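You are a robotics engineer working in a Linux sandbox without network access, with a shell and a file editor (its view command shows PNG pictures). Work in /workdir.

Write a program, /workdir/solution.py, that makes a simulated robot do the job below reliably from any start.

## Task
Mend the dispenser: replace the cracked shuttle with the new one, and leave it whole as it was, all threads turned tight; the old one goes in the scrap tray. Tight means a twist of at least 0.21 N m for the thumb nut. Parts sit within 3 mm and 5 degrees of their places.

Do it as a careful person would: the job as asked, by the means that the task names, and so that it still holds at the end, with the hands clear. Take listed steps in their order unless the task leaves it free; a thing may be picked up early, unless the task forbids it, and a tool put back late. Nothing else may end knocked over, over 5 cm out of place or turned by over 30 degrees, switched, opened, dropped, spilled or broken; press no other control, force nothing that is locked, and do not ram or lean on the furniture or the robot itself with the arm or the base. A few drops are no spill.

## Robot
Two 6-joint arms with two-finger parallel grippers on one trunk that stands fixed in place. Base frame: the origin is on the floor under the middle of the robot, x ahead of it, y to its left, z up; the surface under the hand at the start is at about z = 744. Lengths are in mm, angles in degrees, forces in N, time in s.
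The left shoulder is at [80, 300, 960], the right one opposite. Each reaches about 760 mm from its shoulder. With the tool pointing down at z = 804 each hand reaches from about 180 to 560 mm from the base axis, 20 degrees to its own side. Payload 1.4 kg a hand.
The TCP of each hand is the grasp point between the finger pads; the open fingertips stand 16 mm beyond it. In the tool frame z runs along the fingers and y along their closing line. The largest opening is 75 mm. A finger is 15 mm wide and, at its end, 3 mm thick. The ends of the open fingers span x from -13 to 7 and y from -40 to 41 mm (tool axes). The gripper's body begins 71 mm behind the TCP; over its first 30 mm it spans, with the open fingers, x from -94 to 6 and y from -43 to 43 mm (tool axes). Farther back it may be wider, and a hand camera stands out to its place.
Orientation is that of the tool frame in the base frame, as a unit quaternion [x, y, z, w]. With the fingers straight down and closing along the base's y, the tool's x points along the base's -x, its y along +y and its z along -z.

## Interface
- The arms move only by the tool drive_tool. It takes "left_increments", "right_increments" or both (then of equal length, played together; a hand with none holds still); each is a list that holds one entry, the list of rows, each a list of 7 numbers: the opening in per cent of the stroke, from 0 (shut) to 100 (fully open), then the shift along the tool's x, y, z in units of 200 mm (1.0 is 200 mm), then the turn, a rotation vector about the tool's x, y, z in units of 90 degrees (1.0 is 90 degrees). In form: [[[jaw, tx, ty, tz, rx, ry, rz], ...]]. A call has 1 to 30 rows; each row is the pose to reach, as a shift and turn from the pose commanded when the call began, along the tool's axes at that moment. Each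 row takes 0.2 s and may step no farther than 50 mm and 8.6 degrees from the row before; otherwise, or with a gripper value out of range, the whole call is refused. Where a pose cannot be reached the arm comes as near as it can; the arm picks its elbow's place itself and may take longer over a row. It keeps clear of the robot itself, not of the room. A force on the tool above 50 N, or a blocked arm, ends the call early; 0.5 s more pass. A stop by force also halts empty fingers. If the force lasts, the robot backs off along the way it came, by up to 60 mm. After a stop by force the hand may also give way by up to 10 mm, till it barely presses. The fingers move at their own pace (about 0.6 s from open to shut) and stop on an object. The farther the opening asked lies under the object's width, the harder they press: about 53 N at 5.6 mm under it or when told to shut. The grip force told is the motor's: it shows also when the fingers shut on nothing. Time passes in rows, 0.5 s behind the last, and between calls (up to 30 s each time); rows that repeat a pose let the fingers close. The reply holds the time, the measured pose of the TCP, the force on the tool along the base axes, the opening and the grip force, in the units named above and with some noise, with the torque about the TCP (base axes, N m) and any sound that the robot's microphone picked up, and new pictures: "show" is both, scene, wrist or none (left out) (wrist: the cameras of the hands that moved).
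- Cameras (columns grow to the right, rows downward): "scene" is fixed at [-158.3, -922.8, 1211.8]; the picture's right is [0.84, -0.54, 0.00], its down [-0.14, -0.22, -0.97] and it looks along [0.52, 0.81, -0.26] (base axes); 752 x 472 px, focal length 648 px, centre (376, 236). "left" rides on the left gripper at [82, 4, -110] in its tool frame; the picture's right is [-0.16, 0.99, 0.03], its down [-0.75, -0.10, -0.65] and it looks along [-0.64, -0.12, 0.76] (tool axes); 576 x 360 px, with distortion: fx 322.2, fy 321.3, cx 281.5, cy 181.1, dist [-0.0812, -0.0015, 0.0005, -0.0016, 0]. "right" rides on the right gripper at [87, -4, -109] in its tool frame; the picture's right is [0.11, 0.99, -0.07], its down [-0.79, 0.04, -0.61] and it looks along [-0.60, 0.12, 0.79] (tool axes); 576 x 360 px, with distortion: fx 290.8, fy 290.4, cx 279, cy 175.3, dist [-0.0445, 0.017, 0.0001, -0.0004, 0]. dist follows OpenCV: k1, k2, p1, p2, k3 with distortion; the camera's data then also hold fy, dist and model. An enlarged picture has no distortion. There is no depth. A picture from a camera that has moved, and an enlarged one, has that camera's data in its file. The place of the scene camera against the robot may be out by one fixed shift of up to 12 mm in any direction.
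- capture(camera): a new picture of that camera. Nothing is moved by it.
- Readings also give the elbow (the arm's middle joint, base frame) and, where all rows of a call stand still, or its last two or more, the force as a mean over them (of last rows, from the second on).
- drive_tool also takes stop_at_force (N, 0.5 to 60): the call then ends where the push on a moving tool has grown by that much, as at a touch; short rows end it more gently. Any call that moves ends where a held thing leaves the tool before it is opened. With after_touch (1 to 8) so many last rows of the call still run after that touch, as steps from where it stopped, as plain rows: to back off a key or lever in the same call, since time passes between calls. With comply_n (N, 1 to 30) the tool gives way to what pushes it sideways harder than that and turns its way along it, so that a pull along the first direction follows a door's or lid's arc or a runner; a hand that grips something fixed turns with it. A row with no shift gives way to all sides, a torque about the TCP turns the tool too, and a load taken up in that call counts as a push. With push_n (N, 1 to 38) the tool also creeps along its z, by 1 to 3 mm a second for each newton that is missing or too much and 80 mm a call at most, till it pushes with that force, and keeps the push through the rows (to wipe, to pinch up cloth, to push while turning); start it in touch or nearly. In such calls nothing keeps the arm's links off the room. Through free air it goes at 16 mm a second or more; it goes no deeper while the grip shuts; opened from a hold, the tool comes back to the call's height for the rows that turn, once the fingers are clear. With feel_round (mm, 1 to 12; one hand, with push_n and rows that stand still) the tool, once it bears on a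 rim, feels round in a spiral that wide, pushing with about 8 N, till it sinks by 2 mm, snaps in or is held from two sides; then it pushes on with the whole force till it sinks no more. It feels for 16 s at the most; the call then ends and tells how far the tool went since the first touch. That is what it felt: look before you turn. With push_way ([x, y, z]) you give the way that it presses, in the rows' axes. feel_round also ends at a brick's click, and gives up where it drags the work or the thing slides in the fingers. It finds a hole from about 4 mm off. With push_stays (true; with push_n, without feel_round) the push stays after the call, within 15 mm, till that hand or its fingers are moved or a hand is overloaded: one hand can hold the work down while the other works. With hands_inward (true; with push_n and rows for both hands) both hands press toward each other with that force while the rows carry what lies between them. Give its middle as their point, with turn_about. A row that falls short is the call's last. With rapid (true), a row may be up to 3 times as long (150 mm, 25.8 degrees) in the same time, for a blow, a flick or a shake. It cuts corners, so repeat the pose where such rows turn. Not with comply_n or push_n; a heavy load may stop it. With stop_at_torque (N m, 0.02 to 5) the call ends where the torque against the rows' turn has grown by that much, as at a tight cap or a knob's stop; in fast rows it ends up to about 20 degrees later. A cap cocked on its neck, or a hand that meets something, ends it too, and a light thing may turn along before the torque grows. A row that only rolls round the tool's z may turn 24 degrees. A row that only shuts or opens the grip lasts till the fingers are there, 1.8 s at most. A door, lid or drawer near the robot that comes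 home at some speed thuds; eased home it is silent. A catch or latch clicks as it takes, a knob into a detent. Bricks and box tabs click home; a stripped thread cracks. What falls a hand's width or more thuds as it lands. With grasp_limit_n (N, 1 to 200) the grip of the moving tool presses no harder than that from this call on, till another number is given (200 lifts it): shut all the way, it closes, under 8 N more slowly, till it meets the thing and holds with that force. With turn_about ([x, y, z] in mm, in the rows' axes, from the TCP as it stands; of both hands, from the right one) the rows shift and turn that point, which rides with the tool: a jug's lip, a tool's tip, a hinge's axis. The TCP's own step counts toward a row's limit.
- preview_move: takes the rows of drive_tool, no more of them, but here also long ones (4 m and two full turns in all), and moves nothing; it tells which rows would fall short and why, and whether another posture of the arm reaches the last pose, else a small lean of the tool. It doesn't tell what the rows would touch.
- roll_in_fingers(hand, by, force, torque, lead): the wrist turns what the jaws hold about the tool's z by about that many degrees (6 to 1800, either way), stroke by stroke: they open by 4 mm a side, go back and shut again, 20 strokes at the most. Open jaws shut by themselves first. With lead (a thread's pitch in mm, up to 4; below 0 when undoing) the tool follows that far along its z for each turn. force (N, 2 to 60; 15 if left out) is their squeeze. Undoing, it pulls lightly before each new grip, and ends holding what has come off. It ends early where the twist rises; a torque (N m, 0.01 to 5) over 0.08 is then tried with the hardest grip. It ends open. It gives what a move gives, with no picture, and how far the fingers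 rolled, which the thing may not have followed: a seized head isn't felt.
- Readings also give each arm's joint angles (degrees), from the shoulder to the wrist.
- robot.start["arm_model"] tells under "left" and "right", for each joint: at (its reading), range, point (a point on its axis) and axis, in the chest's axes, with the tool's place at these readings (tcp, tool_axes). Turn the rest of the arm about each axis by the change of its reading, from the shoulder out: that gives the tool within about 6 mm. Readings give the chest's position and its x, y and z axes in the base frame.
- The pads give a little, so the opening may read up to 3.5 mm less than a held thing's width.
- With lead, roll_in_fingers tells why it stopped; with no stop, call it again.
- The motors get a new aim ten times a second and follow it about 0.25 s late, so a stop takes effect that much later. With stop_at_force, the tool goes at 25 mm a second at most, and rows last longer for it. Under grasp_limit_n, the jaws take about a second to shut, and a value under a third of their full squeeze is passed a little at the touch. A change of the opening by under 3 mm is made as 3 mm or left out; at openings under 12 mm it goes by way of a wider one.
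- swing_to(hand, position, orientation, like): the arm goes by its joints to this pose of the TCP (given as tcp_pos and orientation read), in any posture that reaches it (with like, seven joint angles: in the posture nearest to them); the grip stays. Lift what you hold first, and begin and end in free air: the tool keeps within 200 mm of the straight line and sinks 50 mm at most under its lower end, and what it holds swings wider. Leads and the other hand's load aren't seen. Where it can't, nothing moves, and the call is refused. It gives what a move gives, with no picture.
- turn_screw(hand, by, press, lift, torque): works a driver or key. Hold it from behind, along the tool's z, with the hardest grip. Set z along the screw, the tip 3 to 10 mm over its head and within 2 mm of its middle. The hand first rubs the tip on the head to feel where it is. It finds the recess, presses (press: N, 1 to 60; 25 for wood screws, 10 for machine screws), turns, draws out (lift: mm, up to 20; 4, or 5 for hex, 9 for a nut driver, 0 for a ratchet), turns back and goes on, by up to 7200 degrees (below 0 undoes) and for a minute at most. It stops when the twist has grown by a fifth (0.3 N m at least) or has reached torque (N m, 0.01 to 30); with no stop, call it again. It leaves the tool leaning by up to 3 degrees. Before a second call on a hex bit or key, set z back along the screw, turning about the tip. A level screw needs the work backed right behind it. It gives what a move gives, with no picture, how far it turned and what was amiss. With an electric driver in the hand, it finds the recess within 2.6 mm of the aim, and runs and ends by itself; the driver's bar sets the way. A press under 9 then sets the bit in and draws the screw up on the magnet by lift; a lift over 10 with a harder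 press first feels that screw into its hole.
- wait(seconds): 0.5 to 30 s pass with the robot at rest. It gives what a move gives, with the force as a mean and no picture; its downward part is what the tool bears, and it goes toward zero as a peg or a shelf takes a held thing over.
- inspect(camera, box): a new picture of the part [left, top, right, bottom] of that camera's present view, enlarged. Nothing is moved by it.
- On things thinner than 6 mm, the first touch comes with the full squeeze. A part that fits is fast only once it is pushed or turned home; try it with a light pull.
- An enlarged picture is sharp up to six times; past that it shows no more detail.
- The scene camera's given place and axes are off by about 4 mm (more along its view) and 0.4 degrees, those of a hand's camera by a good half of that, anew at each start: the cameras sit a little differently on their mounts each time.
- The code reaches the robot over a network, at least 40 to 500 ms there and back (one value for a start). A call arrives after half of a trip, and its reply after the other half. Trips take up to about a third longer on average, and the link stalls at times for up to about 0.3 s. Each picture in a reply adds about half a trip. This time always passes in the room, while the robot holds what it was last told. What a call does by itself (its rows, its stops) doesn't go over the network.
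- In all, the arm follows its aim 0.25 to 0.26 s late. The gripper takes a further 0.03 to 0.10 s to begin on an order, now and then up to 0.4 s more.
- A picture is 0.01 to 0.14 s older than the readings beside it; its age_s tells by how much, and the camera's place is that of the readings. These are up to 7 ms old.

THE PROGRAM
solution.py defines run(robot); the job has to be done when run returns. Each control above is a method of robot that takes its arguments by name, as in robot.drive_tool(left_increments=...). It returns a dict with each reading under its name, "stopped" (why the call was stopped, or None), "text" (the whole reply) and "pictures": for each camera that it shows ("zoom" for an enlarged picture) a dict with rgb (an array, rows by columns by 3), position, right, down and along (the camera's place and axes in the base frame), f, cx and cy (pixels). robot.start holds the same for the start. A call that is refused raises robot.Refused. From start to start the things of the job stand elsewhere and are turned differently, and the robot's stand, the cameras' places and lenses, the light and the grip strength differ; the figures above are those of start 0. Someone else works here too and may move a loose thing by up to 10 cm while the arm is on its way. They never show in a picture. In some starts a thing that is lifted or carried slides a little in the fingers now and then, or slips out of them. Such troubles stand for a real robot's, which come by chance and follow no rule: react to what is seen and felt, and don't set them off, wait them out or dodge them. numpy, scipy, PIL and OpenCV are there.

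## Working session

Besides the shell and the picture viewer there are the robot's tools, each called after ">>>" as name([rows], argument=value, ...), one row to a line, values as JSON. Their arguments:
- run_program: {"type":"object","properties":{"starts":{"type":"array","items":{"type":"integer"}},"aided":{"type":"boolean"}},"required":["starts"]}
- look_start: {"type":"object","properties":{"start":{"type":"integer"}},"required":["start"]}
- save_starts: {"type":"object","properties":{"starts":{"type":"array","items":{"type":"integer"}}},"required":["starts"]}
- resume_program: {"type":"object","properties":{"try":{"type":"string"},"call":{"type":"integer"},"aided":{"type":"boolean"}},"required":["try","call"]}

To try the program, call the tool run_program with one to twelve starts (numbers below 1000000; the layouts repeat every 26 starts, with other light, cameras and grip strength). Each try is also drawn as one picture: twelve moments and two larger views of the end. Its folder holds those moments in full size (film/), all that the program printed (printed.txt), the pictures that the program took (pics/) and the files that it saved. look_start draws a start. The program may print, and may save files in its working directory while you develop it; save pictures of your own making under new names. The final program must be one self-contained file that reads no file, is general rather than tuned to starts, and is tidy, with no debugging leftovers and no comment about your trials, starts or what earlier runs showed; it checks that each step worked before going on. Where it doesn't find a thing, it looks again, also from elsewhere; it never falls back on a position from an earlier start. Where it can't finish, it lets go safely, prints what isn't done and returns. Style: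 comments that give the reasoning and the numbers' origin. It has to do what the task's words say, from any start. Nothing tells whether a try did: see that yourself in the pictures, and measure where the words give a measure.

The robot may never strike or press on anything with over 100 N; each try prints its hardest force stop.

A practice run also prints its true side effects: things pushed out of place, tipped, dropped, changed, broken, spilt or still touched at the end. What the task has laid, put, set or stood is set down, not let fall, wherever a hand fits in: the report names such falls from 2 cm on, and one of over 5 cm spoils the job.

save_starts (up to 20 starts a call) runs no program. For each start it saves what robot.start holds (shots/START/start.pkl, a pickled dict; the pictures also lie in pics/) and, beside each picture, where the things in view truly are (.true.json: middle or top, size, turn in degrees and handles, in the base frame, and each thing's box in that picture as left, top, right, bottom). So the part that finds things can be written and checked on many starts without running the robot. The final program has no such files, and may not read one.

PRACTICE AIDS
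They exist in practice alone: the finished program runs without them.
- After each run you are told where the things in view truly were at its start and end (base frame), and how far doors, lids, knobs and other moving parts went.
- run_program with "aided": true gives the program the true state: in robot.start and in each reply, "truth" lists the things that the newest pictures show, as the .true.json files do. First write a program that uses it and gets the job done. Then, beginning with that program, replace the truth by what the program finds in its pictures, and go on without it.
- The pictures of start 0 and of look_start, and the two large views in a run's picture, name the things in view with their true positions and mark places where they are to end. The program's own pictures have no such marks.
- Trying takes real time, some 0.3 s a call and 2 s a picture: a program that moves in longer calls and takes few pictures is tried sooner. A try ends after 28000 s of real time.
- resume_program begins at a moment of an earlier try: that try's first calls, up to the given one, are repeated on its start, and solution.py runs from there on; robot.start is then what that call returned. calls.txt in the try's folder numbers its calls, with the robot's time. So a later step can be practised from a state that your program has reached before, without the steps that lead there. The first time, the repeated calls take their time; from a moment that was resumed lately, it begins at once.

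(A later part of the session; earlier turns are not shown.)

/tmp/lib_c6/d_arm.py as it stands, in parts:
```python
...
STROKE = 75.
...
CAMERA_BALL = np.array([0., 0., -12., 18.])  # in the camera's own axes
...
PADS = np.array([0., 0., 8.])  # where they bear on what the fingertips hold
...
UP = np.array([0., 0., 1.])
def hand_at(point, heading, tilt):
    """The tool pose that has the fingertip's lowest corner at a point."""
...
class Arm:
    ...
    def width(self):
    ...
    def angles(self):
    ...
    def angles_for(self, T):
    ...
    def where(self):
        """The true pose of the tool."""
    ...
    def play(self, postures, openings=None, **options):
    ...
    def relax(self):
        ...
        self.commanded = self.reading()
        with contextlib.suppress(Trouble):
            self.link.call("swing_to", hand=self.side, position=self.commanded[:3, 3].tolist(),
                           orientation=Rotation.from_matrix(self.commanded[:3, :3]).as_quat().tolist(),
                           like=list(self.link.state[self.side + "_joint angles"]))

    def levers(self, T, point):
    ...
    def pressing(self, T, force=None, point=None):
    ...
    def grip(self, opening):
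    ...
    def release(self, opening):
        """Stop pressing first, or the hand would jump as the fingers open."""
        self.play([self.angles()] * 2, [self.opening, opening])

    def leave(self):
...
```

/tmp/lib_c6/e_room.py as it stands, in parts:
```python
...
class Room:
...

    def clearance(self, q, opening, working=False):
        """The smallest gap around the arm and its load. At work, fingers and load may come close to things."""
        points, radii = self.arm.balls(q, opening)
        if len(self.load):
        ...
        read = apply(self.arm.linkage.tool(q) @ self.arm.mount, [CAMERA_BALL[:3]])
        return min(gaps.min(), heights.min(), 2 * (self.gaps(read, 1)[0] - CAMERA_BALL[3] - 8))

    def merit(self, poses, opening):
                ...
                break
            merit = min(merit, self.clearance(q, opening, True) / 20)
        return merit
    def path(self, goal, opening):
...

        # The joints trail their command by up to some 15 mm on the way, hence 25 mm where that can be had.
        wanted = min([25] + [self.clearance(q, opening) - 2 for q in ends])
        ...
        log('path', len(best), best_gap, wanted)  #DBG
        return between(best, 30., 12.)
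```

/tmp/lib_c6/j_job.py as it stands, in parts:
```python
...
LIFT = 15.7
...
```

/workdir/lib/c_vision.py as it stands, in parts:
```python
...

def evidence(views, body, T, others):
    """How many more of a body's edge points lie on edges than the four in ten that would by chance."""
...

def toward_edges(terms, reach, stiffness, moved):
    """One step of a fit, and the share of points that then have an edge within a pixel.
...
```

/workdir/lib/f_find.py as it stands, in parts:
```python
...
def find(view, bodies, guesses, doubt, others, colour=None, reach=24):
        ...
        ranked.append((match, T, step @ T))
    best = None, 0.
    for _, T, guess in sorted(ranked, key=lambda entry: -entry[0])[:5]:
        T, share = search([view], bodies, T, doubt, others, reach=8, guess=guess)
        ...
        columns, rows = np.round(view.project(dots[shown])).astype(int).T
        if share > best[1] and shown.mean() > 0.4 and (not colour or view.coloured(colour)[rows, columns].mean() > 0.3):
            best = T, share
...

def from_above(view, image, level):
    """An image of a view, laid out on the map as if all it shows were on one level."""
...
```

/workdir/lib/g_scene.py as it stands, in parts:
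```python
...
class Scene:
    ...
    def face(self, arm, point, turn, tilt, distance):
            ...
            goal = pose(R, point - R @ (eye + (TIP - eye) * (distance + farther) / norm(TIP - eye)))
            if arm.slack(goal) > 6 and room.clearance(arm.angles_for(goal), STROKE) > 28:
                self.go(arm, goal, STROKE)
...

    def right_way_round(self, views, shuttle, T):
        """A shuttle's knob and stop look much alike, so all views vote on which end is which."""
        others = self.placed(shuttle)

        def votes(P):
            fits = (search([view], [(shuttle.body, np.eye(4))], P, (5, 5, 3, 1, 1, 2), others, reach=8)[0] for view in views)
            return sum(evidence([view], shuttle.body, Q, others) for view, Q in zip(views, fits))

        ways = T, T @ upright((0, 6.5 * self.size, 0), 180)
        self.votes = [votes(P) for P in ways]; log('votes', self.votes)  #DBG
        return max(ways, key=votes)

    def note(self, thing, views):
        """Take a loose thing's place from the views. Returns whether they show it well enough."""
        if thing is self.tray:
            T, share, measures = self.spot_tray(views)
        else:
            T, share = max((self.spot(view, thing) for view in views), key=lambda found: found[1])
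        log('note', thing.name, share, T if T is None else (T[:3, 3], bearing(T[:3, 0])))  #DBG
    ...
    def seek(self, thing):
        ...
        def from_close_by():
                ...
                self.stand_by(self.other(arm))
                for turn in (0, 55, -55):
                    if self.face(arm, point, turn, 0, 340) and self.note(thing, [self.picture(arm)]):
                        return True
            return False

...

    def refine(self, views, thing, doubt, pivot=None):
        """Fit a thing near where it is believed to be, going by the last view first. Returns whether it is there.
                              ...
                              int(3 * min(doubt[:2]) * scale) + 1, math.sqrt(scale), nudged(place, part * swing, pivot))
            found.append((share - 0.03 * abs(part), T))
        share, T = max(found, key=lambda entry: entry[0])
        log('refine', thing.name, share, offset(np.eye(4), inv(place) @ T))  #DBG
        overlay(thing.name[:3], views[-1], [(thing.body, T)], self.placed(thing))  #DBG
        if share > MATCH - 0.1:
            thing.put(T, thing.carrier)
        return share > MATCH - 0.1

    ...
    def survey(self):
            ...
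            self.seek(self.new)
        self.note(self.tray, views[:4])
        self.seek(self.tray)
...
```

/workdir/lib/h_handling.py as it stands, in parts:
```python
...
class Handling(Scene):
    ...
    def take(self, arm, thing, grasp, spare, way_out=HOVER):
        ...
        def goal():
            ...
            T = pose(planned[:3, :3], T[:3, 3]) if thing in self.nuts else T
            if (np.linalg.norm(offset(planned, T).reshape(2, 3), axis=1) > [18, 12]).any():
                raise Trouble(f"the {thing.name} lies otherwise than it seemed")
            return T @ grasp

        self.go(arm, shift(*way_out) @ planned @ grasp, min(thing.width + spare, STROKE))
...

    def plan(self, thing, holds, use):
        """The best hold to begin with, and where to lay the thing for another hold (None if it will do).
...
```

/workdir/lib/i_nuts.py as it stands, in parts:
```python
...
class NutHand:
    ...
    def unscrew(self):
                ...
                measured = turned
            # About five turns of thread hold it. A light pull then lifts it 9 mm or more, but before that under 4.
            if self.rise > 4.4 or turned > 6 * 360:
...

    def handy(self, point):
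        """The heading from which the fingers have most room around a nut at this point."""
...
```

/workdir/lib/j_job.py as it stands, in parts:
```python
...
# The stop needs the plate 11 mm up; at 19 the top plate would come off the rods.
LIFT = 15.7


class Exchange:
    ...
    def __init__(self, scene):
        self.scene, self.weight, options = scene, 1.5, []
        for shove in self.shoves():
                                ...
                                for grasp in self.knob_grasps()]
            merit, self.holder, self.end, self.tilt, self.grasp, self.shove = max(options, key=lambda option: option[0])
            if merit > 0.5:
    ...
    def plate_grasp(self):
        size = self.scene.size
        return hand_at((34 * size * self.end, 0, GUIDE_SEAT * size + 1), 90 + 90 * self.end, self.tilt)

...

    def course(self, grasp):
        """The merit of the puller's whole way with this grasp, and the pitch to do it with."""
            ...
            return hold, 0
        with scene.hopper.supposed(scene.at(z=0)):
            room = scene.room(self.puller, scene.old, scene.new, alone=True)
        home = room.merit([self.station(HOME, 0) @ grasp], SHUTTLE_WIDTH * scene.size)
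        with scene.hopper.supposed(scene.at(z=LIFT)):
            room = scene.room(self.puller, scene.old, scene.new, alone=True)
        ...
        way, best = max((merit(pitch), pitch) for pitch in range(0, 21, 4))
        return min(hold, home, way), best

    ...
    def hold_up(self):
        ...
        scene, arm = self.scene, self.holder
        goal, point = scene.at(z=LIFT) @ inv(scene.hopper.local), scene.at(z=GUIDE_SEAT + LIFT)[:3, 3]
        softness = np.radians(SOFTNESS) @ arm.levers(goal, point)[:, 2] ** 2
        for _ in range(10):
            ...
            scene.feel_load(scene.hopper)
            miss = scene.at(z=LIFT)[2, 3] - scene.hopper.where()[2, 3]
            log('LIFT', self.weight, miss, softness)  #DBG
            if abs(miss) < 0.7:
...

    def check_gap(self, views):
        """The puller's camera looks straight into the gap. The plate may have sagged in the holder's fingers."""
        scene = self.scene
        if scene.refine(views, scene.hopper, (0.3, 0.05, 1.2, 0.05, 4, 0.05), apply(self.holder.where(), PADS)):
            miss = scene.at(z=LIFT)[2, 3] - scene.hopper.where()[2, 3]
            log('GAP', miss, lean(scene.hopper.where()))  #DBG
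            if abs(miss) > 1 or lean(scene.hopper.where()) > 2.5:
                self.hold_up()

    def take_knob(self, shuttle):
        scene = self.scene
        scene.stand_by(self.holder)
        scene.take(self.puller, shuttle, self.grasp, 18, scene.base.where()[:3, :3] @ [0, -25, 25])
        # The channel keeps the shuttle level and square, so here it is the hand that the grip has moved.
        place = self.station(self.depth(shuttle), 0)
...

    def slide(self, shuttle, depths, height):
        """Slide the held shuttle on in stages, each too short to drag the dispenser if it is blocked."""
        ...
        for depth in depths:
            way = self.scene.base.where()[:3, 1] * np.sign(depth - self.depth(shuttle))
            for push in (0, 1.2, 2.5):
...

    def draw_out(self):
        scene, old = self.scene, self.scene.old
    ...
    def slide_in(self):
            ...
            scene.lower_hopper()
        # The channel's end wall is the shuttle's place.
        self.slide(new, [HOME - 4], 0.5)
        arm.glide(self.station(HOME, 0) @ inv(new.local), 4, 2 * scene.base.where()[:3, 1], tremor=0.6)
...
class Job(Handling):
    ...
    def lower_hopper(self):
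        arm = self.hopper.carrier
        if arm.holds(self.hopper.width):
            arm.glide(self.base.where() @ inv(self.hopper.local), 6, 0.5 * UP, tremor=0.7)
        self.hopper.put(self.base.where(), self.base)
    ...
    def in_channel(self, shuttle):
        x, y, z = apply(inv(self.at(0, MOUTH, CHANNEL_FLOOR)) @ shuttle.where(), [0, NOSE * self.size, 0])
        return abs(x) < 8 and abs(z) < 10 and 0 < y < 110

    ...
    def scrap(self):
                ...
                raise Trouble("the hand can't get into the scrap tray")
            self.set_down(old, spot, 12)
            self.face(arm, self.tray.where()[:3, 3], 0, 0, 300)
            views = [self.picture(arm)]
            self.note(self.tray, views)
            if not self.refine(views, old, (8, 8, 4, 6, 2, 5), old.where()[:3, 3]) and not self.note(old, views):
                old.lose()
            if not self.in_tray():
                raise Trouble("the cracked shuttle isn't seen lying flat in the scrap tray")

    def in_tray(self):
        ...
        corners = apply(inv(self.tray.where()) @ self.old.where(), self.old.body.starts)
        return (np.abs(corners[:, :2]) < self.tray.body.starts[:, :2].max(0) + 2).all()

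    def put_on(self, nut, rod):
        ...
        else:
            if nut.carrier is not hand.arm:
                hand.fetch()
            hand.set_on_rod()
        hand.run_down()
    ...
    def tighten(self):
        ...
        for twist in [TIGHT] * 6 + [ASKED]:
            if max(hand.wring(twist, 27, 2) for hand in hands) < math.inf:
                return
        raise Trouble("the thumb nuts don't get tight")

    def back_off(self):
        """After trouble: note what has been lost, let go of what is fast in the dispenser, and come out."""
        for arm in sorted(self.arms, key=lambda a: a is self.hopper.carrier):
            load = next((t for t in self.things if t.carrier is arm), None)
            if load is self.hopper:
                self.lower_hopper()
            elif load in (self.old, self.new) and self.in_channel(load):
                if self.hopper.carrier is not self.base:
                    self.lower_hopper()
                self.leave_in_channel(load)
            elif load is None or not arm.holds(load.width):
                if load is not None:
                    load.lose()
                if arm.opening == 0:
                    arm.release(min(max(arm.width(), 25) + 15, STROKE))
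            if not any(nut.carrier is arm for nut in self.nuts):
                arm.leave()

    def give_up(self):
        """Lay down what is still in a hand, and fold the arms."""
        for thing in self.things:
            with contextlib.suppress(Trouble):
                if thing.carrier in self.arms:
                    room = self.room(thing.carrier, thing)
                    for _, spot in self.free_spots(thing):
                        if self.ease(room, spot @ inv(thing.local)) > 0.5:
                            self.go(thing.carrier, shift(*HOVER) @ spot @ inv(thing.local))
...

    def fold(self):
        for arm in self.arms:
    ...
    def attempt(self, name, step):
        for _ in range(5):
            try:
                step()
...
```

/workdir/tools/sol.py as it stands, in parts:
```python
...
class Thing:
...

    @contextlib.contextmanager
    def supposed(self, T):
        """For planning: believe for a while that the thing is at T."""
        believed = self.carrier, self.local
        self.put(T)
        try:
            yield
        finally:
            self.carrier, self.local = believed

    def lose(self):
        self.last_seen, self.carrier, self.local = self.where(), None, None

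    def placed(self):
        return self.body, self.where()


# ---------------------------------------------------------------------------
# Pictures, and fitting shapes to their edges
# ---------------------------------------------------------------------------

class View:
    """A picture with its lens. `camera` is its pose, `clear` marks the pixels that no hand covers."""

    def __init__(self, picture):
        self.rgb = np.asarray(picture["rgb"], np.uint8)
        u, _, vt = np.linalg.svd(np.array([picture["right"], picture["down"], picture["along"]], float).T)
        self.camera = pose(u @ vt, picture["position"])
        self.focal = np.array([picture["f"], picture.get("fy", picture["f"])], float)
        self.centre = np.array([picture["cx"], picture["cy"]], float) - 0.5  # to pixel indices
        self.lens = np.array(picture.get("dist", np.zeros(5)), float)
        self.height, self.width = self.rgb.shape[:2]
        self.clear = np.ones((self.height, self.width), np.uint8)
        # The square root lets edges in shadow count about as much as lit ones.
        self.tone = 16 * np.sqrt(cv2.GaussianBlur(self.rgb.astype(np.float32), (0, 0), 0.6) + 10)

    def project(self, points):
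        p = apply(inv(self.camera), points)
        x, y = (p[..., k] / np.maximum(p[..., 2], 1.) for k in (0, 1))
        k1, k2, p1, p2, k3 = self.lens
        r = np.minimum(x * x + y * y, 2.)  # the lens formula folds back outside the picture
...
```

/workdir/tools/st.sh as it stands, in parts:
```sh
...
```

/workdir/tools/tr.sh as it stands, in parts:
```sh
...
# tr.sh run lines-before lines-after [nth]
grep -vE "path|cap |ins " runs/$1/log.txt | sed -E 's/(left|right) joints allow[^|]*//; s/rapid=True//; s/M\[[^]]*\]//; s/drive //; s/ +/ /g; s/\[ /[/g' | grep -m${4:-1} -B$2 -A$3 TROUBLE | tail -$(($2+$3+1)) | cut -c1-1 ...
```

```bash
cd /workdir && for s in 118 122 111; do echo == $s; grep TROUBLE runs/022_start$s/log.txt | cut -c13-; grep -vE "path|cap |ins " runs/022_start$s/log.txt | sed -E 's/(left|right) joints allow[^|]*//; s/rapid=True//; s/M\[[^]]*\]//; s/drive //; s/ +/ /g; s/\[ /[/g' | tail -8 | cut -c1-150; done
```

```text
== 118
fitting the new shuttle the new shuttle sticks 75 mm from home
fitting the new shuttle the new shuttle isn't where it was
fitting the new shuttle the new shuttle doesn't go into the channel
fitting the new shuttle the new shuttle doesn't go into the channel
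fitting the new shuttle the new shuttle doesn't go into the channel
 #473 L 1r t936.4 p[416.1,374.7,861.1] F[-2.2,-1.4,-2.3] w32.0 g51.9 
 #474 R 13r t939.6 p[389.1,219.7,831.8] F[-0.3,-1.4,-0.9] w52.4 g52.2 
 glide miss [0.11 2.83 1.84 0.52 -0.12 0.44]
 #475 R 2r t940.8 p[389.3,219.5,831.7] F[-0.5,-1.4,0.1] w66.4 g0.0 
 #476 R 4r t942.3 p[344.5,215.2,848.1] F[1.5,3.8,-1.2] w66.4 g0.0 
 #477 R 30r t949.0 p[330.4,-365.8,1022.2] F[4.6,0.3,3.0] w66.4 g0.0 
 #478 R 6r t950.8 p[259.3,-393.1,1030.5] F[0.4,1.8,0.0] w66.4 g0.1 
 #479 L 10r t965.4 p[266.1,391.9,1029.9] F[3.3,1.9,3.0] w32.0 g52.0 
== 122
taking off the first nut the left arm stopped: stopped in row 13 (left hand): the held thing left the tool; the commanded pose is now the measured one
scrapping the cracked shuttle the cracked shuttle lies otherwise than it seemed
scrapping the cracked shuttle the cracked shuttle lies otherwise than it seemed
scrapping the cracked shuttle the cracked shuttle lies otherwise than it seemed
scrapping the cracked shuttle the cracked shuttle meets something on its way down
scrapping the cracked shuttle the cracked shuttle meets something on its way down
 #217 L 8r t458.3 p[478.7,-96.2,797.7] F[2.3,-2.8,-1.1] w29.0 g50.9 
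 glide miss [-0.72 0.56 -2.24 0.39 0.11 0.13]
 #218 L 3r t459.5 p[482.1,-101.2,787.3] F[-5.5,6.0,5.5] w29.0 g50.8 
 #219 L 8r t461.6 p[489.6,-106.4,789.0] F[-2.7,2.3,5.9] w29.0 g50.8 
 glide miss [-11.99 10.51 -33.1 2.86 3.55 -0.19]
 TROUBLE scrapping the cracked shuttle the cracked shuttle meets something on its way down
 #220 L 6r t463.4 p[489.4,-104.6,829.0] F[-4.0,5.4,-1.4] w29.0 g51.0 
 #221 L 29r t481.9 p[251.1,392.2,1032.3] F[0.8,-0.8,2.1] w29.0 g51.3 
== 111
fitting the new shuttle the new shuttle lies otherwise than it seemed
fitting the new shuttle the dispenser isn't seen where it was
fitting the new shuttle the new shuttle lies otherwise than it seemed
fitting the new shuttle the new shuttle lies otherwise than it seemed
fitting the new shuttle the new shuttle doesn't go into the channel
 glide miss [-0.58 -0.35 -0.02 -0.24 -0.08 -0.12]
 #319 L 3r t642.5 p[372.9,-231.0,779.9] F[0.4,-1.5,-0.3] w33.1 g59.4 
 #320 L 8r t644.8 p[375.4,-235.5,773.0] F[0.6,0.5,1.4] w33.1 g58.9 
 glide miss [-2.93 5.37 -10.97 1.24 0.55 -0.01]
 #321 L 2r t646.0 p[375.3,-235.3,773.0] F[1.4,-0.7,-0.3] w59.3 g0.1 
 #322 L 4r t647.4 p[378.0,-238.9,822.0] F[-2.0,2.5,-1.6] w59.3 g0.1 
 #323 L 30r t654.1 p[241.3,360.4,1022.6] F[0.7,-0.7,-0.3] w59.3 g0.1 
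 #324 L 5r t655.7 p[257.0,390.7,1025.4] F[-3.0,-2.6,-5.0] w59.3 g0.1 
```

```bash
cd /workdir && n=$(grep TROUBLE runs/022_start111/log.txt | grep -n "dispenser isn" | head -1 | cut -d: -f1); tools/tr.sh 022_start111 8 2 $n; ls runs/022_start111/*lost*; n=$(grep TROUBLE runs/022_start118/log.txt | grep -n "sticks" | head -1 | cut -d: -f1); tools/tr.sh 022_start118 16 1 $n
```

```text
 glide miss [1.59 1.64 3.07 0.7 -0.48 -0.01]
 #201 R 6r t425.7 p[361.3,163.0,820.6] F[1.2,0.6,-0.8] w33.8 g59.2 
 glide miss [0.98 1.62 3.42 0.34 -0.22 -0.04]
 #202 R 7r t427.7 p[361.6,164.1,822.3] F[0.7,2.2,-0.7] w33.8 g59.2 
 glide miss [0.65 0.49 1.75 0.04 -0.21 0.08]
 #203 R 8r t429.9 p[361.3,163.0,822.4] F[1.3,2.3,-2.2] w33.8 g59.3 
 glide miss [0.97 1.59 1.62 0.3 -0.21 0.06]
 look lost 0.49
 TROUBLE fitting the new shuttle the dispenser isn't seen where it was
 #206 R 1r t431.6 p[360.8,162.3,822.6] F[0.5,1.7,-1.5] w33.8 g59.1 
 #207 L 12r t434.6 p[534.6,185.8,822.3] F[6.4,0.9,-3.2] w54.3 g58.6 
runs/022_start111/o0205_lost.jpg
 refine new shuttle 0.68 [0.16 0.55 2.96 2.54 0.38 -0.05]
 #214 L 6r t458.6 p[415.8,397.1,834.3] F[-0.4,-0.2,-0.3] w32.2 g52.0 
 glide miss [0.42 -0.1 0.67 0.07 -0.18 0.16]
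 NOSE [0.88 -4.33 0.85]
 #215 L 11r t461.5 p[418.1,384.9,834.7] F[-0.6,-0.6,-1.8] w32.2 g51.8 
 glide miss [0.19 -2.43 0.46 -0.44 -0.13 0.22]
 ENTER 0 2 7.42
 #216 L 9r t463.9 p[418.8,379.7,834.3] F[-1.2,3.6,1.0] w32.2 g52.2 
 glide miss [2.42 -17.85 0.64 -3.75 -0.31 0.04]
 SLIDE 30 0 18.01
 #217 L 6r t465.8 p[420.2,377.3,835.0] F[1.3,4.7,-1.0] w32.2 g51.4 
 glide miss [1.02 -15.51 -0.04 -3.51 -0.15 0.24]
 SLIDE 30 1.2 15.51
 #218 L 6r t467.6 p[421.3,373.8,835.0] F[0.1,4.9,0.5] w32.2 g51.4 
 glide miss [-0.07 -12.04 0.03 -2.74 0.42 0.24]
 SLIDE 30 2.5 11.93
 TROUBLE fitting the new shuttle the new shuttle sticks 75 mm from home
 #219 R 13r t470.8 p[391.6,227.2,834.6] F[-0.3,-0.8,-0.2] w52.6 g52.0 
```

```bash
cd /workdir && python3 tools/mont.py /tmp/v.png 1 0.7 runs/022_start111/o0205_lost.jpg; for r in runs/022_*; do echo -n "${r: -3}: "; awk '/STEP 3/{p=1} /STEP 5/{p=0} p&&/look (left|right)/{printf "%s%s ", substr($2,1,1), substr($3,2)}' $r/log.txt | cut -c1-150; echo; done | grep .
```

```text
108: r.86 r.84 r.84 l.87 l.86 l.88 l.88 r.84 r.81 r.84 l.88 l.87 l.88 l.83 r.76 r.82 r.79 r.86 r.89 r.77 r.85 r.89 l.88 l.88 l.88 l.86 r.85 r.87 r.89 r.87 
110: r.79 r.8 r.81 l.85 l.81 l.79 l.9 r.79 r.85 r.87 l.87 l.82 l.78 l.9 r.81 r.81 r.84 
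111: l.81 l.81 l.84 r.9 r.92 r.89 r.82 l.89 l.9 r.53 l.82 l.88 l.86 l.91 l.9 r.92 r.89 r.87 r.9 l.91 l.96 l.95 l.89 l.94 l.92 l.92 
112: r.85 r.8 r.81 l.82 l.84 l.84 l.85 r.87 r.88 r.89 l.85 l.84 l.83 l.86 r.86 r.89 r.88 r.77 
116: 
118: l.81 l.79 l.81 r.78 r.79 r.81 r.75 l.77 l.89 l.88 r.81 r.79 r.82 r.82 l.84 l.77 l.8 r.78 r.82 r.77 r.8 l.86 l.86 l.91 l.87 l.89 l.79 l.78 l.83 r.76 r.
119: r.79 r.82 r.78 l.85 l.84 l.87 l.87 r.83 r.72 r.69 l.85 l.86 l.88 l.88 r.67 r.74 r.78 r.8 r.74 
120: r.75 r.74 r.82 l.82 l.82 l.87 l.87 r.66 r.82 r.72 l.83 l.85 l.86 l.89 r.67 r.77 r.77 r.75 r.75 r.78 r.76 r.73 
121: l.75 l.82 l.76 r.84 r.75 r.78 r.78 l.86 l.72 
122: l.86 l.82 l.79 r.87 r.76 r.86 r.88 l.85 l.91 
123: r.78 r.76 r.84 l.81 l.82 l.83 l.85 r.84 r.75 r.78 l.85 l.85 l.78 l.86 r.78 r.8 r.79 r.88 r.79 r.77 r.74 
124: r.8 r.8 r.86 l.87 l.86 l.83 l.84 r.88 r.86 r.87 l.85 l.85 l.85 l.84 r.85 r.91 r.89 r.88 r.79 
```

View /tmp/v.png

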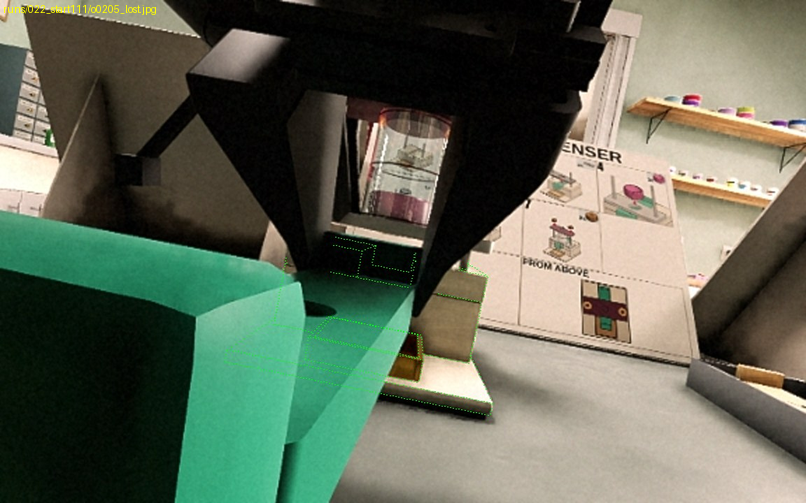

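```bash
cd /workdir && tools/st.sh 022_start111 4 | grep -vE "^ #.* [LR] " | head -24; python3 tools/track.py 022_start111 shuttle 150 205;  grep -E "#(1[7-9][0-9]) cap" runs/022_start111/log.txt | tr '\n' ' '
```

```text
 STEP 4 fitting the new shuttle
 EXCHANGE 0.94 right 1 61 0
 PLAN 0.87 left tilt 45.0 [-0. -61.44 23.2 ] None
 note new shuttle 0.68 (array([549.02, -110.15, 738.96]), -135.79456668113238)
 TROUBLE fitting the new shuttle the new shuttle lies otherwise than it seemed
 EXCHANGE 0.93 left -1 56 0
 PLAN 0.7 right tilt 45.0 [-0. -61.44 23.2 ] None
 note new shuttle 0.6 (array([504.17, -71.7 , 732.41]), 40.372844887830894)
 refine new shuttle 0.62 [5.71 9.41 -5.58 1.47 0.6 0.4 ]
 refine new shuttle 0.72 [-0.32 -0.13 -3.01 -1.35 -0.96 0.2 ]
 refine new shuttle 0.69 [0.36 -0.79 -2.19 -2.7 -0.21 0.01]
 look right 0.53 res [-1.95 -2.27 -0.12 0.42 0.67 0.38] moved [2.04 0.38]
 refine new shuttle 0.71 [0.33 1.52 1.6 1.64 0.19 -0.16]
 look left 0.82 res [-0.18 2.32 -0.58 0.38 -0.25 0.64] moved [2.54 0.64]
 look left 0.88 res [-0.41 1.21 -0.64 0.51 -0.04 0.33] moved [1.11 0.33]
 look left 0.86 res [-0.33 0.38 -0.29 0.59 0.12 0.28] moved [0.22 0.28]
 LIFT 1.5 13.59 5.68
 LIFT 3.29 7.04 5.68
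 LIFT 4.22 2.03 5.68
 LIFT 4.49 -0.63 5.68
 look left 0.91 res [-0.32 1.8 -1.5 0.4 0.02 -0.19] moved [1.87 0.19]
 LIFT 4.49 -1.45 5.7
 LIFT 4.3 -1.36 5.7
 LIFT 4.12 0.18 5.7
158 (482, -33, 754, -140, 0)
181 (475, -38, 789, -141, 1)
183 (290, 152, 801, -98, 3)
188 (290, 152, 800, -98, 3)
204 (312, 158, 804, -98, 2)
    #171 cap left     #174 cap right     #177 cap right     #181 cap right     #183 cap right     #185 cap left     #188 cap left     #191 cap left     #196 cap left 
```

```bash
cd /workdir && cat > /tmp/e.py <<'E'
import sys; sys.path.insert(0,'tools')
from ed import *
# ---- vision
between('c_vision.py','def evidence(','def toward_edges(','''def evidence(views, bodies, others):
    """How many more of an outline's points lie on edges than the four in ten that would by chance.

    Unlike the share, this doesn't favour a pose that merely hides the edges which don't fit.
    """
    terms = (edge_terms(view, bodies, others, 1.5) for view in views)
    return sum((((np.abs(place) < 1) & (height > 3)).any(1) - 0.4).sum() for *_, place, height in terms)


''')
sub('f_find.py','    best = None, 0.\n    for _, T, guess in sorted(ranked, key=lambda entry: -entry[0])[:5]:','    best = 0., None, 0.\n    for _, T, guess in sorted(ranked, key=lambda entry: -entry[0])[:7]:')
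between('f_find.py','        if share > best[1] and shown','def from_above','''        weight = evidence([view], [(b, T @ P) for b, P in bodies], others)
        if weight > best[0] and shown.mean() > 0.4 and (not colour or view.coloured(colour)[rows, columns].mean() > 0.3):
            best = weight, T, share
    return best[1:]


''')
between('g_scene.py','    def right_way_round','    def note(','''    def right_way_round(self, views, shuttle, T):
        """A shuttle's knob and stop look much alike, so all views vote on which end is which.

        The right way leads by 30 to 60 points in a good view; what was believed before counts for 20.
        """
        others = self.placed(shuttle)

        def votes(P):
            total = 20 * (shuttle.known() and shuttle.where()[:3, 1] @ P[:3, 1] > 0.9)
            for view in views:
                seen = search([view], [(shuttle.body, np.eye(4))], P, (5, 5, 3, 1, 1, 2), others, reach=8)[0]
                total += evidence([view], [(shuttle.body, seen)], others)
            log('votes', total)  #DBG
            return total

        return max(T, T @ upright((0, 6.5 * self.size, 0), 180), key=votes)

''')
sub('g_scene.py','''                for turn in (0, 55, -55):
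                    if self.face(arm, point, turn, 0, 340) and self.note(thing, [self.picture(arm)]):
                        return True
''','''                views = [self.picture(arm) for turn in (-55, 0, 55) if self.face(arm, point, turn, 0, 340)]
                if views and self.note(thing, views):
                    return True
''')
sub('g_scene.py','def refine(self, views, thing, doubt, pivot=None):','def refine(self, views, thing, doubt, pivot=None, least=MATCH - 0.1):')
sub('g_scene.py','''            found.append((share - 0.03 * abs(part), T))
        share, T = max''','''            found.append((evidence(views, [(thing.body, T)], self.placed(thing)) * (1 - 0.06 * abs(part)), share, T))
        _, share, T = max''')
sub('g_scene.py','''        if share > MATCH - 0.1:
            thing.put(T, thing.carrier)
        return share > MATCH - 0.1''','''        if share > least:
            thing.put(T, thing.carrier)
        return share > least''')
sub('g_scene.py','self.note(self.tray, views[:4])','self.note(self.tray, views)')
# ---- arm
sub('d_arm.py','''        self.play([self.angles()] * 2, [self.opening, opening])
''','''        with contextlib.suppress(Trouble):
            self.play([self.angles()] * 2, [self.opening, opening])
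        if self.width() < opening - 5:
            self.grip(opening)
''')
# ---- room
between('e_room.py','    def clearance(','        points, radii = self.arm.balls','''    def clearances(self, q, opening, working=False):
        """The smallest gap around the arm and its load, and what the robot's own guard leaves to spare.

        At work, fingers and load may come close to things.
        """
''')
sub('e_room.py','return min(gaps.min(), heights.min(), 2 * (self.gaps(read, 1)[0] - CAMERA_BALL[3] - 8))','return np.array([min(gaps.min(), heights.min()), 2 * (self.gaps(read, 1)[0] - CAMERA_BALL[3] - 8)])')
sub('e_room.py','self.clearance(q, opening, True) / 20','self.clearances(q, opening, True).min() / 20')
sub('g_scene.py','room.clearance(arm.angles_for(goal), STROKE) > 28','room.clearances(arm.angles_for(goal), STROKE).min() > 28')
between('e_room.py','        # The joints trail their','        return between(best, 30','''        def safety(q):
            """1 with all the room that is wanted, 0 or less with too little.

            The joints trail their command by up to some 15 mm, hence 25 mm; less will do only near a tight end.
            """
            far = cdist(tools, [linkage.tool(q)[:3, 3]])
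            wanted, least = np.minimum((at_ends + far / 4).min(0), 25), np.minimum((at_ends + far / 10).min(0), 6) - 1
            return ((self.clearances(q, opening) - least) / (wanted - least)).min()

        tools = [linkage.tool(q)[:3, 3] for q in ends]
        at_ends = np.array([self.clearances(q, opening) - 2 for q in ends])
        best, best_safety = None, 0.
        for stops in routes():
            worst = 1.
            for q in between(stops, 15., 6.):
                worst = min(worst, safety(q))
                if worst <= best_safety:
                    break
            else:
                best, best_safety = stops, worst
            if worst == 1:
                break
        if best is None:
            raise Trouble(f"the {self.arm.side} arm has no free way")
        log('path', len(best), best_safety, at_ends.ravel())  #DBG
''')
# ---- handling
sub('h_handling.py','''> [18, 12]).any():
''','''> [18, 12]).any():
                if thing.carrier is None:
                    thing.lose()
''')
sub('h_handling.py','''    def plan(self''','''    def lay_aside(self, thing):
        """Lay a held thing on the table. How it lies there has to be seen afresh."""
        arm, grasp = thing.carrier, inv(thing.local)
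        self.stand_by(self.other(arm))
        room = self.room(arm, thing)
        options = [(min(merit, self.ease(room, spot @ grasp), 1) - norm((spot - thing.where())[:3, 3]) / 2000, spot)
                   for merit, spot in itertools.islice(self.free_spots(thing), 600)]
        merit, spot = max(options, key=lambda option: option[0], default=(0, None))
        if merit <= 0:
            raise Trouble(f"there is no place to lay the {thing.name}")
        self.go(arm, shift(*HOVER) @ spot @ grasp)
        self.set_down(thing, spot, 26)
        thing.lose()

    def plan(self''')
# ---- nuts
between('i_nuts.py','            # About five turns of thread hold it.','    def handy(','''            # Five to seven turns of thread hold it.
            if (self.rise > 4.4 or turned > 6 * 360) and self.lift_off(aside, turned > 7.5 * 360):
                return
        raise Trouble("the thumb nut doesn't come off")

    def lift_off(self, heading, surely):
        """Try the nut with a light pull: on its thread it gives under 2 mm. A harder one would walk the dispenser."""
        def pull(higher, force):
            self.arm.play([self.arm.pressing(self.at(heading, higher), force * UP)] * 2)
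            log('PULL', self.rise, self.arm.where()[2, 3] - height)  #DBG
            return self.arm.where()[2, 3] - height

        self.stroke(heading, heading)
        grasp, height = inv(self.arm.where()) @ self.nut.where(), self.arm.where()[2, 3]
        if (pull(4, 3) < 2.8 and not surely) or pull(14, 0.5) < 6:
            return False
        self.nut.put(upright((self.arm.where() @ grasp)[:3, 3], self.heading() - 90), self.arm)
        return True

''')
# ---- exchange
between('j_job.py','        self.scene, self.weight, options','            merit, self.holder, self.end, self.tilt, self.grasp','''        self.scene, self.weight, self.sag, options = scene, 1.5, 0., []
        for shove in self.shoves():
            for self.holder, self.end, self.tilt in itertools.product(scene.arms, (-1, 1), (66, 61, 56)):
                for grasp in self.knob_grasps():
                    merit = self.at_home(grasp)
                    with scene.base.supposed(scene.base.where() @ shift(y=shove)):
                        merit = min(merit + 0.3, self.course(grasp)[0])
                    options.append((merit, self.holder, self.end, self.tilt, grasp, shove))
''')
sub('j_job.py','''        size = self.scene.size
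        return hand_at((34 * size * self.end, 0,''','''        """As near the hopper's middle as the palm can get before it meets the top plate."""
        size = self.scene.size
        return hand_at(((74 - 0.7 * self.tilt) * size * self.end, 0,''')
sub('j_job.py','''        with scene.hopper.supposed(scene.at(z=0)):
            room = scene.room(self.puller, scene.old, scene.new, alone=True)
        home = room.merit([self.station(HOME, 0) @ grasp], SHUTTLE_WIDTH * scene.size)
''','')
sub('j_job.py','return min(hold, home, way), best','return min(hold, self.at_home(grasp), way), best')
sub('j_job.py','''    def course(self''','''    def at_home(self, grasp):
        """The merit of the puller's coming to the knob of a shuttle that is home."""
        scene, T = self.scene, self.station(HOME, 0) @ grasp
        with scene.hopper.supposed(scene.at(z=0)):
            room = scene.room(self.puller, scene.old, scene.new, alone=True)
        return room.merit([T, shift(*scene.base.where()[:3, :3] @ OFF_KNOB) @ T], SHUTTLE_WIDTH * scene.size)

    def course(self''')
sub('j_job.py','[0, -25, 25]','OFF_KNOB',2)
sub('j_job.py','LIFT = 15.7\n','LIFT = 15.7\nOFF_KNOB = np.array([0., -12., 32.])  # the way by which the fingers leave the knob\n')
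between('j_job.py','        goal, point = scene.at(z=LIFT) @ inv','        softness =','''        raised = scene.at(z=LIFT + self.sag)
        goal, point = raised @ inv(scene.hopper.local), apply(raised, GUIDE_SEAT * scene.size * UP)
''')
sub('j_job.py','''            miss = scene.at(z=LIFT)[2, 3] - scene.hopper.where()[2, 3]
            log('LIFT\'''','''            miss = raised[2, 3] - scene.hopper.where()[2, 3]
            log('LIFT\'''')
between('j_job.py','    def check_gap(','    def take_knob(','''    def check_gap(self, views):
        """The puller's camera looks straight into the gap. If the plate has sagged in the holder's fingers,
        which the rods allow by some 6 degrees, it is held that much higher."""
        scene, level = self.scene, self.scene.hopper.where()
        with scene.hopper.supposed(level):
            pads = apply(self.holder.where(), PADS)
            seen = scene.refine(views, scene.hopper, (0.3, 0.05, 1.2, 0.05, 4, 0.05), pads, MATCH + 0.08)
            sag = np.clip(apply(level - scene.hopper.where(), GUIDE_SEAT * scene.size * UP)[2], -2, 6)
        log('GAP', seen, sag)  #DBG
        if seen and abs(sag - self.sag) > 1:
            self.sag = sag
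            self.hold_up()

''')
between('j_job.py','    def slide(self','            way = self.scene.base','''    def slide(self, shuttle, goal, height):
        """Slide the held shuttle to a depth in stages, each too short to drag the dispenser if it is blocked."""
        pitch, start = self.course(inv(shuttle.local))[1], self.depth(shuttle)
        for depth in np.linspace(start, goal, math.ceil(abs(goal - start) / 21) + 1)[1:]:
''')
between('j_job.py','    def draw_out(','        # The channel\'s end wall is','''    @contextlib.contextmanager
    def raised(self, shuttle, retreat):
        """Keep the hopper up for a shuttle. After trouble that goes back, lest the plate come down on its stop."""
        self.lift()
        try:
            yield
        except Trouble:
            if self.puller.holds(shuttle.width):
                self.slide(shuttle, retreat, 1)
            raise
        self.scene.lower_hopper()

    def draw_out(self):
        scene, old = self.scene, self.scene.old
        self.take_knob(old)
        if self.shove:
            self.make_room()
        if self.depth(old) > PAST:
            self.slide(old, PAST, 0.5)
        with self.raised(old, PAST):
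            self.check_gap(scene.look(self.puller))
            self.slide(old, OUT, 1)
            scene.see_load(scene.look(self.holder), old)
            if self.depth(old) > -2:
                self.slide(old, OUT, 1)
        self.puller.way_out = 5 * UP

    def from_the_side(self):
        """The puller's camera sees little but the knob. The holder's shows how the new shuttle lies in the fingers."""
        views = self.scene.look(self.holder)
        if not self.scene.see_load(views, self.scene.new):
            raise Trouble("the new shuttle isn't seen in the fingers")
        return views

    def enter(self):
        """Bring the new shuttle's nose into the channel, which is only 2 mm wider. A miss merely bends the wrist."""
        scene, arm, new = self.scene, self.puller, self.scene.new
        self.from_the_side()
        pitch = self.course(inv(new.local))[1]
        for aside, height in ((0, 2), (-0.8, 2.5), (0.8, 2.5), (0, 3.5), (-1.6, 2), (1.6, 2), (0, 0.8)):
            arm.settle(self.station(-8, pitch, height, aside) @ inv(new.local))
            views = scene.look(arm, scene.at(0, MOUTH, GUIDE_SEAT + 6)[:3, 3], 100)
            self.check_gap(views)
            views += self.from_the_side()
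            T = new.where()  #DBG
            new.put(fit(views, [(new.body, np.eye(4))], new.where(), (1, 1, 1, 1, 0.7, 0.7), scene.placed(new),
                        apply(arm.where(), PADS), (5, 3, 2))[0], arm)
            log('JOINT', offset(np.eye(4), inv(T) @ new.where())); overlay('joint', views[1], [new.placed()], scene.placed(new))  #DBG
            arm.settle(self.station(-4, pitch, height, aside) @ inv(new.local), 0.9)
            log('NOSE', (inv(self.station(0, pitch)) @ new.where() @ [0, NOSE * scene.size, 0, 1])[:3] - [0, NOSE * scene.size, 0])  #DBG
            before = -math.inf
            while self.depth(new) > before + 1.5:
                before = self.depth(new)
                arm.glide(self.station(max(before, 0) + 10, pitch, height, aside) @ inv(new.local), 2.5, tremor=0.8)
                scene.feel_load(new)
                log('ENTER', aside, height, self.depth(new))  #DBG
                if self.depth(new) > 12:
                    return
        raise Trouble("the new shuttle doesn't go into the channel")

    def slide_in(self):
        scene, arm, new = self.scene, self.puller, self.scene.new
        if new.carrier is scene.base:
            self.take_knob(new)
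        else:
            scene.bring(new, [(1.5, grasp) for grasp in self.knob_grasps()], self.merit)
            scene.go(arm, self.station(OUT - 12, self.course(inv(new.local))[1], 6) @ inv(new.local))
            scene.look(arm)
            arm.way_out = 5 * UP
        if self.depth(new) < PAST - 5:
            with self.raised(new, OUT):
                if self.depth(new) < 5:
                    self.enter()
                self.slide(new, PAST, 1.5)
                scene.refine(scene.look(self.holder) + scene.look(arm), new, IN_CHANNEL)
                if self.depth(new) < PAST - 4:
                    self.slide(new, PAST + 2, 1)
''')
sub('j_job.py','self.slide(new, [HOME - 4], 0.5)','self.slide(new, HOME - 4, 0.5)')
sub('j_job.py','''        if arm.holds(self.hopper.width):
            arm.glide''','''        with contextlib.suppress(Trouble):
            self.feel_load(self.hopper)
            arm.glide''')
sub('j_job.py','abs(z) < 10 and 0 < y < 110','abs(z) < 10 and 10 < y < 110')
sub('j_job.py','''            self.set_down(old, spot, 12)
            self.face(arm, self.tray.where()[:3, 3], 0, 0, 300)
            views = [self.picture(arm)]
            self.note(self.tray, views)
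''','''            try:
                self.set_down(old, spot, 12)
            except Trouble:
                self.tray.lose()
                raise
            self.face(arm, self.tray.where()[:3, 3], 0, 0, 300)
            views = [self.picture(arm)]
            self.refine(views, self.tray, (6, 6, 3, 0.7, 0.7, 2))
''')
sub('j_job.py','.max(0) + 2).all()','.max(0) + 6).all()')
sub('j_job.py','''            if nut.carrier is not hand.arm:
                hand.fetch()
''','''            if nut.carrier is hand.arm:
                hand.park()  # after trouble it is gripped anew
            hand.fetch()
''')
sub('j_job.py','''for hand in hands) < math.inf:
                return
        raise Trouble("the thumb nuts don't get tight")
''','''for hand in hands) < math.inf:
                break
        else:
            raise Trouble("the thumb nuts don't get tight")
        if max(hand.rise for hand in hands) > 3:
            raise Trouble("the thumb nuts are tight, but the top plate sits too high")
''')
between('j_job.py','    def back_off(','    def fold(','''    def back_off(self):
        """After trouble: note what has been lost, let go of what is fast in the dispenser, and lay a shuttle aside."""
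        if self.hopper.carrier in self.arms:
            self.lower_hopper()
        for arm in self.arms:
            load = next((t for t in self.things if t.carrier is arm), None)
            if load in (self.old, self.new) and self.in_channel(load):
                self.leave_in_channel(load)
            elif load is None or not arm.holds(load.width):
                if load is not None:
                    load.lose()
                if arm.opening == 0:
                    arm.release(min(max(arm.width(), 25) + 15, STROKE))
                arm.leave()
        for shuttle in (self.old, self.new):
            if shuttle.carrier in self.arms:
                self.lay_aside(shuttle)

    def give_up(self):
        for thing in (*self.nuts, self.old, self.new):
            with contextlib.suppress(Trouble):
                if thing.carrier in self.arms:
                    self.lay_aside(thing)
        self.fold()

''')
sub('j_job.py','        for _ in range(5):\n            try:','        for _ in range(7):\n            try:')
E
python3 /tmp/e.py && python3 tools/build.py mod && cat tools/mock.py | head -70
```

```text
import os,sys,time,traceback; sys.path.insert(0,'/workdir/tools')
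from ck import *
import truth
class Mock:
    class Refused(Exception): pass
    def __init__(s,job): s.job=job; s.t=0; s.calls=0; s.state=dict(job.link.state); s.cmd={a.side:a.commanded for a in job.arms}; s.low=[99,None]; s.slack=99
    def put(s,side,T):
        s.cmd[side]=T; s.state=dict(s.state); s.state[side+'_tcp_pos']=T[:3,3].tolist(); s.state[side+'_orientation']=Rotation.from_matrix(T[:3,:3]).as_quat().tolist()
        s.state.update(stopped=None,text='',time_s=s.t)
    def drive_tool(s,**k):
        side='left' if 'left_increments' in k else 'right'; rows=np.array(k[side+'_increments'][0]); T0=s.cmd[side]; P=np.eye(4); f=3 if k.get('rapid') else 1
        arm=s.job.arms[side=='right']
        assert 1<=len(rows)<=30
        for r in rows:
            Q=pose(rot(r[4:]*90),r[1:4]*200); d=offset(P,Q); P=Q
            assert norm(d[:3])<=50*f and norm(d[3:])<=8.6*f and 0<=r[0]<=100,(d,r[0])
            s.slack=min(s.slack,arm.linkage.slack(arm.linkage.angles(T0@Q)))
        s.t+=0.2*len(rows)+0.8; s.calls+=1; s.put(side,T0@P)
        w=rows[-1,0]*.75
        if w==0:
            held=[t for t in s.job.things if t.carrier is arm]; w=held[0].width-3 if held else 24
        s.state[side+'_gripper_width']=w
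        if 'stop_at_torque' in k: s.state['stopped']='torque'
        return s.state
    def swing_to(s,hand,position,orientation,like):
        s.put(hand,pose(Rotation.from_quat(orientation).as_matrix(),position)); return s.state
sol.record=lambda *a:None
PICS=[0]
def pic(*a): PICS[0]+=1
Arm.holds=lambda s,w:s.opening==0
Scene.picture=pic
def look(s,arm,*e): pic(); e and pic(); return [None]
Scene.look=look; Scene.refine=lambda *a:True; Scene.note=lambda *a:True
NutHand.twist=lambda s:0.1
class F:
    def __init__(s,n): s.start=pickle.load(open(f'/workdir/shots/{n}/start.pkl','rb'))
def make(n):
    fs=sorted(glob.glob(f'/workdir/runs/*_start{n}/ck_0.pkl'))
    j=Job(F(n)); th=truth.things(n)
    for f in glob.glob(f'/workdir/runs/01[5-9]_start{n}/rec.pkl'):
        for x in pickle.load(open(f,'rb'))[:30]: th+=[t for t in x[2].get('truth',[]) if 'centre' in t]
    T,k=truth_pose(th); d={t['name']:t for t in th}
    for m in (n+26,n+52):
        if glob.glob(f'/workdir/shots/{m}'):
            for t in truth.things(m): d.setdefault(t['name'],t)
    j.resize(k); j.place=T; j.base.put(shift(-float(os.environ.get('NEAR',0)))@T); j.table=T[2,3]
    j.new.put(upright([*d['shuttle']['centre'][:2],j.table],d['shuttle']['yaw'])@shift(y=-3.25*k))
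    t=d['scrap tray']; j.tray.body=tray_body(t['size'][0]/2-1.5,t['size'][1]/2-1.5,t['size'][2]); j.tray.put(upright([*t['centre'][:2],j.table],t['yaw']))
    if fs: o=load(fs[-1]); j.table_room,j.back_room=CELL*cv2.distanceTransform(binary_fill_holes(o.table_room>0).astype(np.uint8),cv2.DIST_L2,3),o.back_room
    else:
        m=np.zeros(MAP.shape[:2],np.uint8); P=np.vstack([apply(S,b.starts)[:,1::-1] for b,S in j.placed()])
        cv2.fillConvexPoly(m,cv2.convexHull(((P-MAP[0,0,::-1])/CELL).astype(np.int32)),1); m=cv2.dilate(m,np.ones((61,61)))
        j.table_room=CELL*cv2.distanceTransform(m,cv2.DIST_L2,3); j.back_room=np.full(m.shape,200.)
    for a in j.arms:
        a.commanded=shift(-60,0,max(0,1000-a.commanded[2,3]))@a.commanded@pose(about(1,-10))
    j.link.robot=r=Mock(j)
    for a in j.arms: r.put(a.side,a.commanded)
    j.link.state=r.state
    return j
if __name__=='__main__':
    NOTES=[]
    def lg(*a):
        if a[0] in('PLAN',): NOTES.append(f"P{a[1]:.2f}{a[2][0]}{a[4]:.0f}"+('r' if a[-1] else ''))
        if a[0]=='EXCHANGE': NOTES.append(f"X{a[1]:.2f}{a[2][0]}{a[3]}/{a[4]}/{a[5]}")
        if a[0]=='NUTHAND' and len(NOTES)<3: NOTES.append(f"N{a[1][0]}{a[2]}/{a[4]-a[3]:.0f}")
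        if a[0]=='path' and a[2]<min(a[3],8)-.01: NOTES.append(f"gap{a[2]:.0f}/{a[3]:.0f}")
    sol.log=lg
    for n in map(int,sys.argv[1:]):
        NOTES.clear(); t0=time.time(); PICS[0]=0
        try: j=make(n)
```

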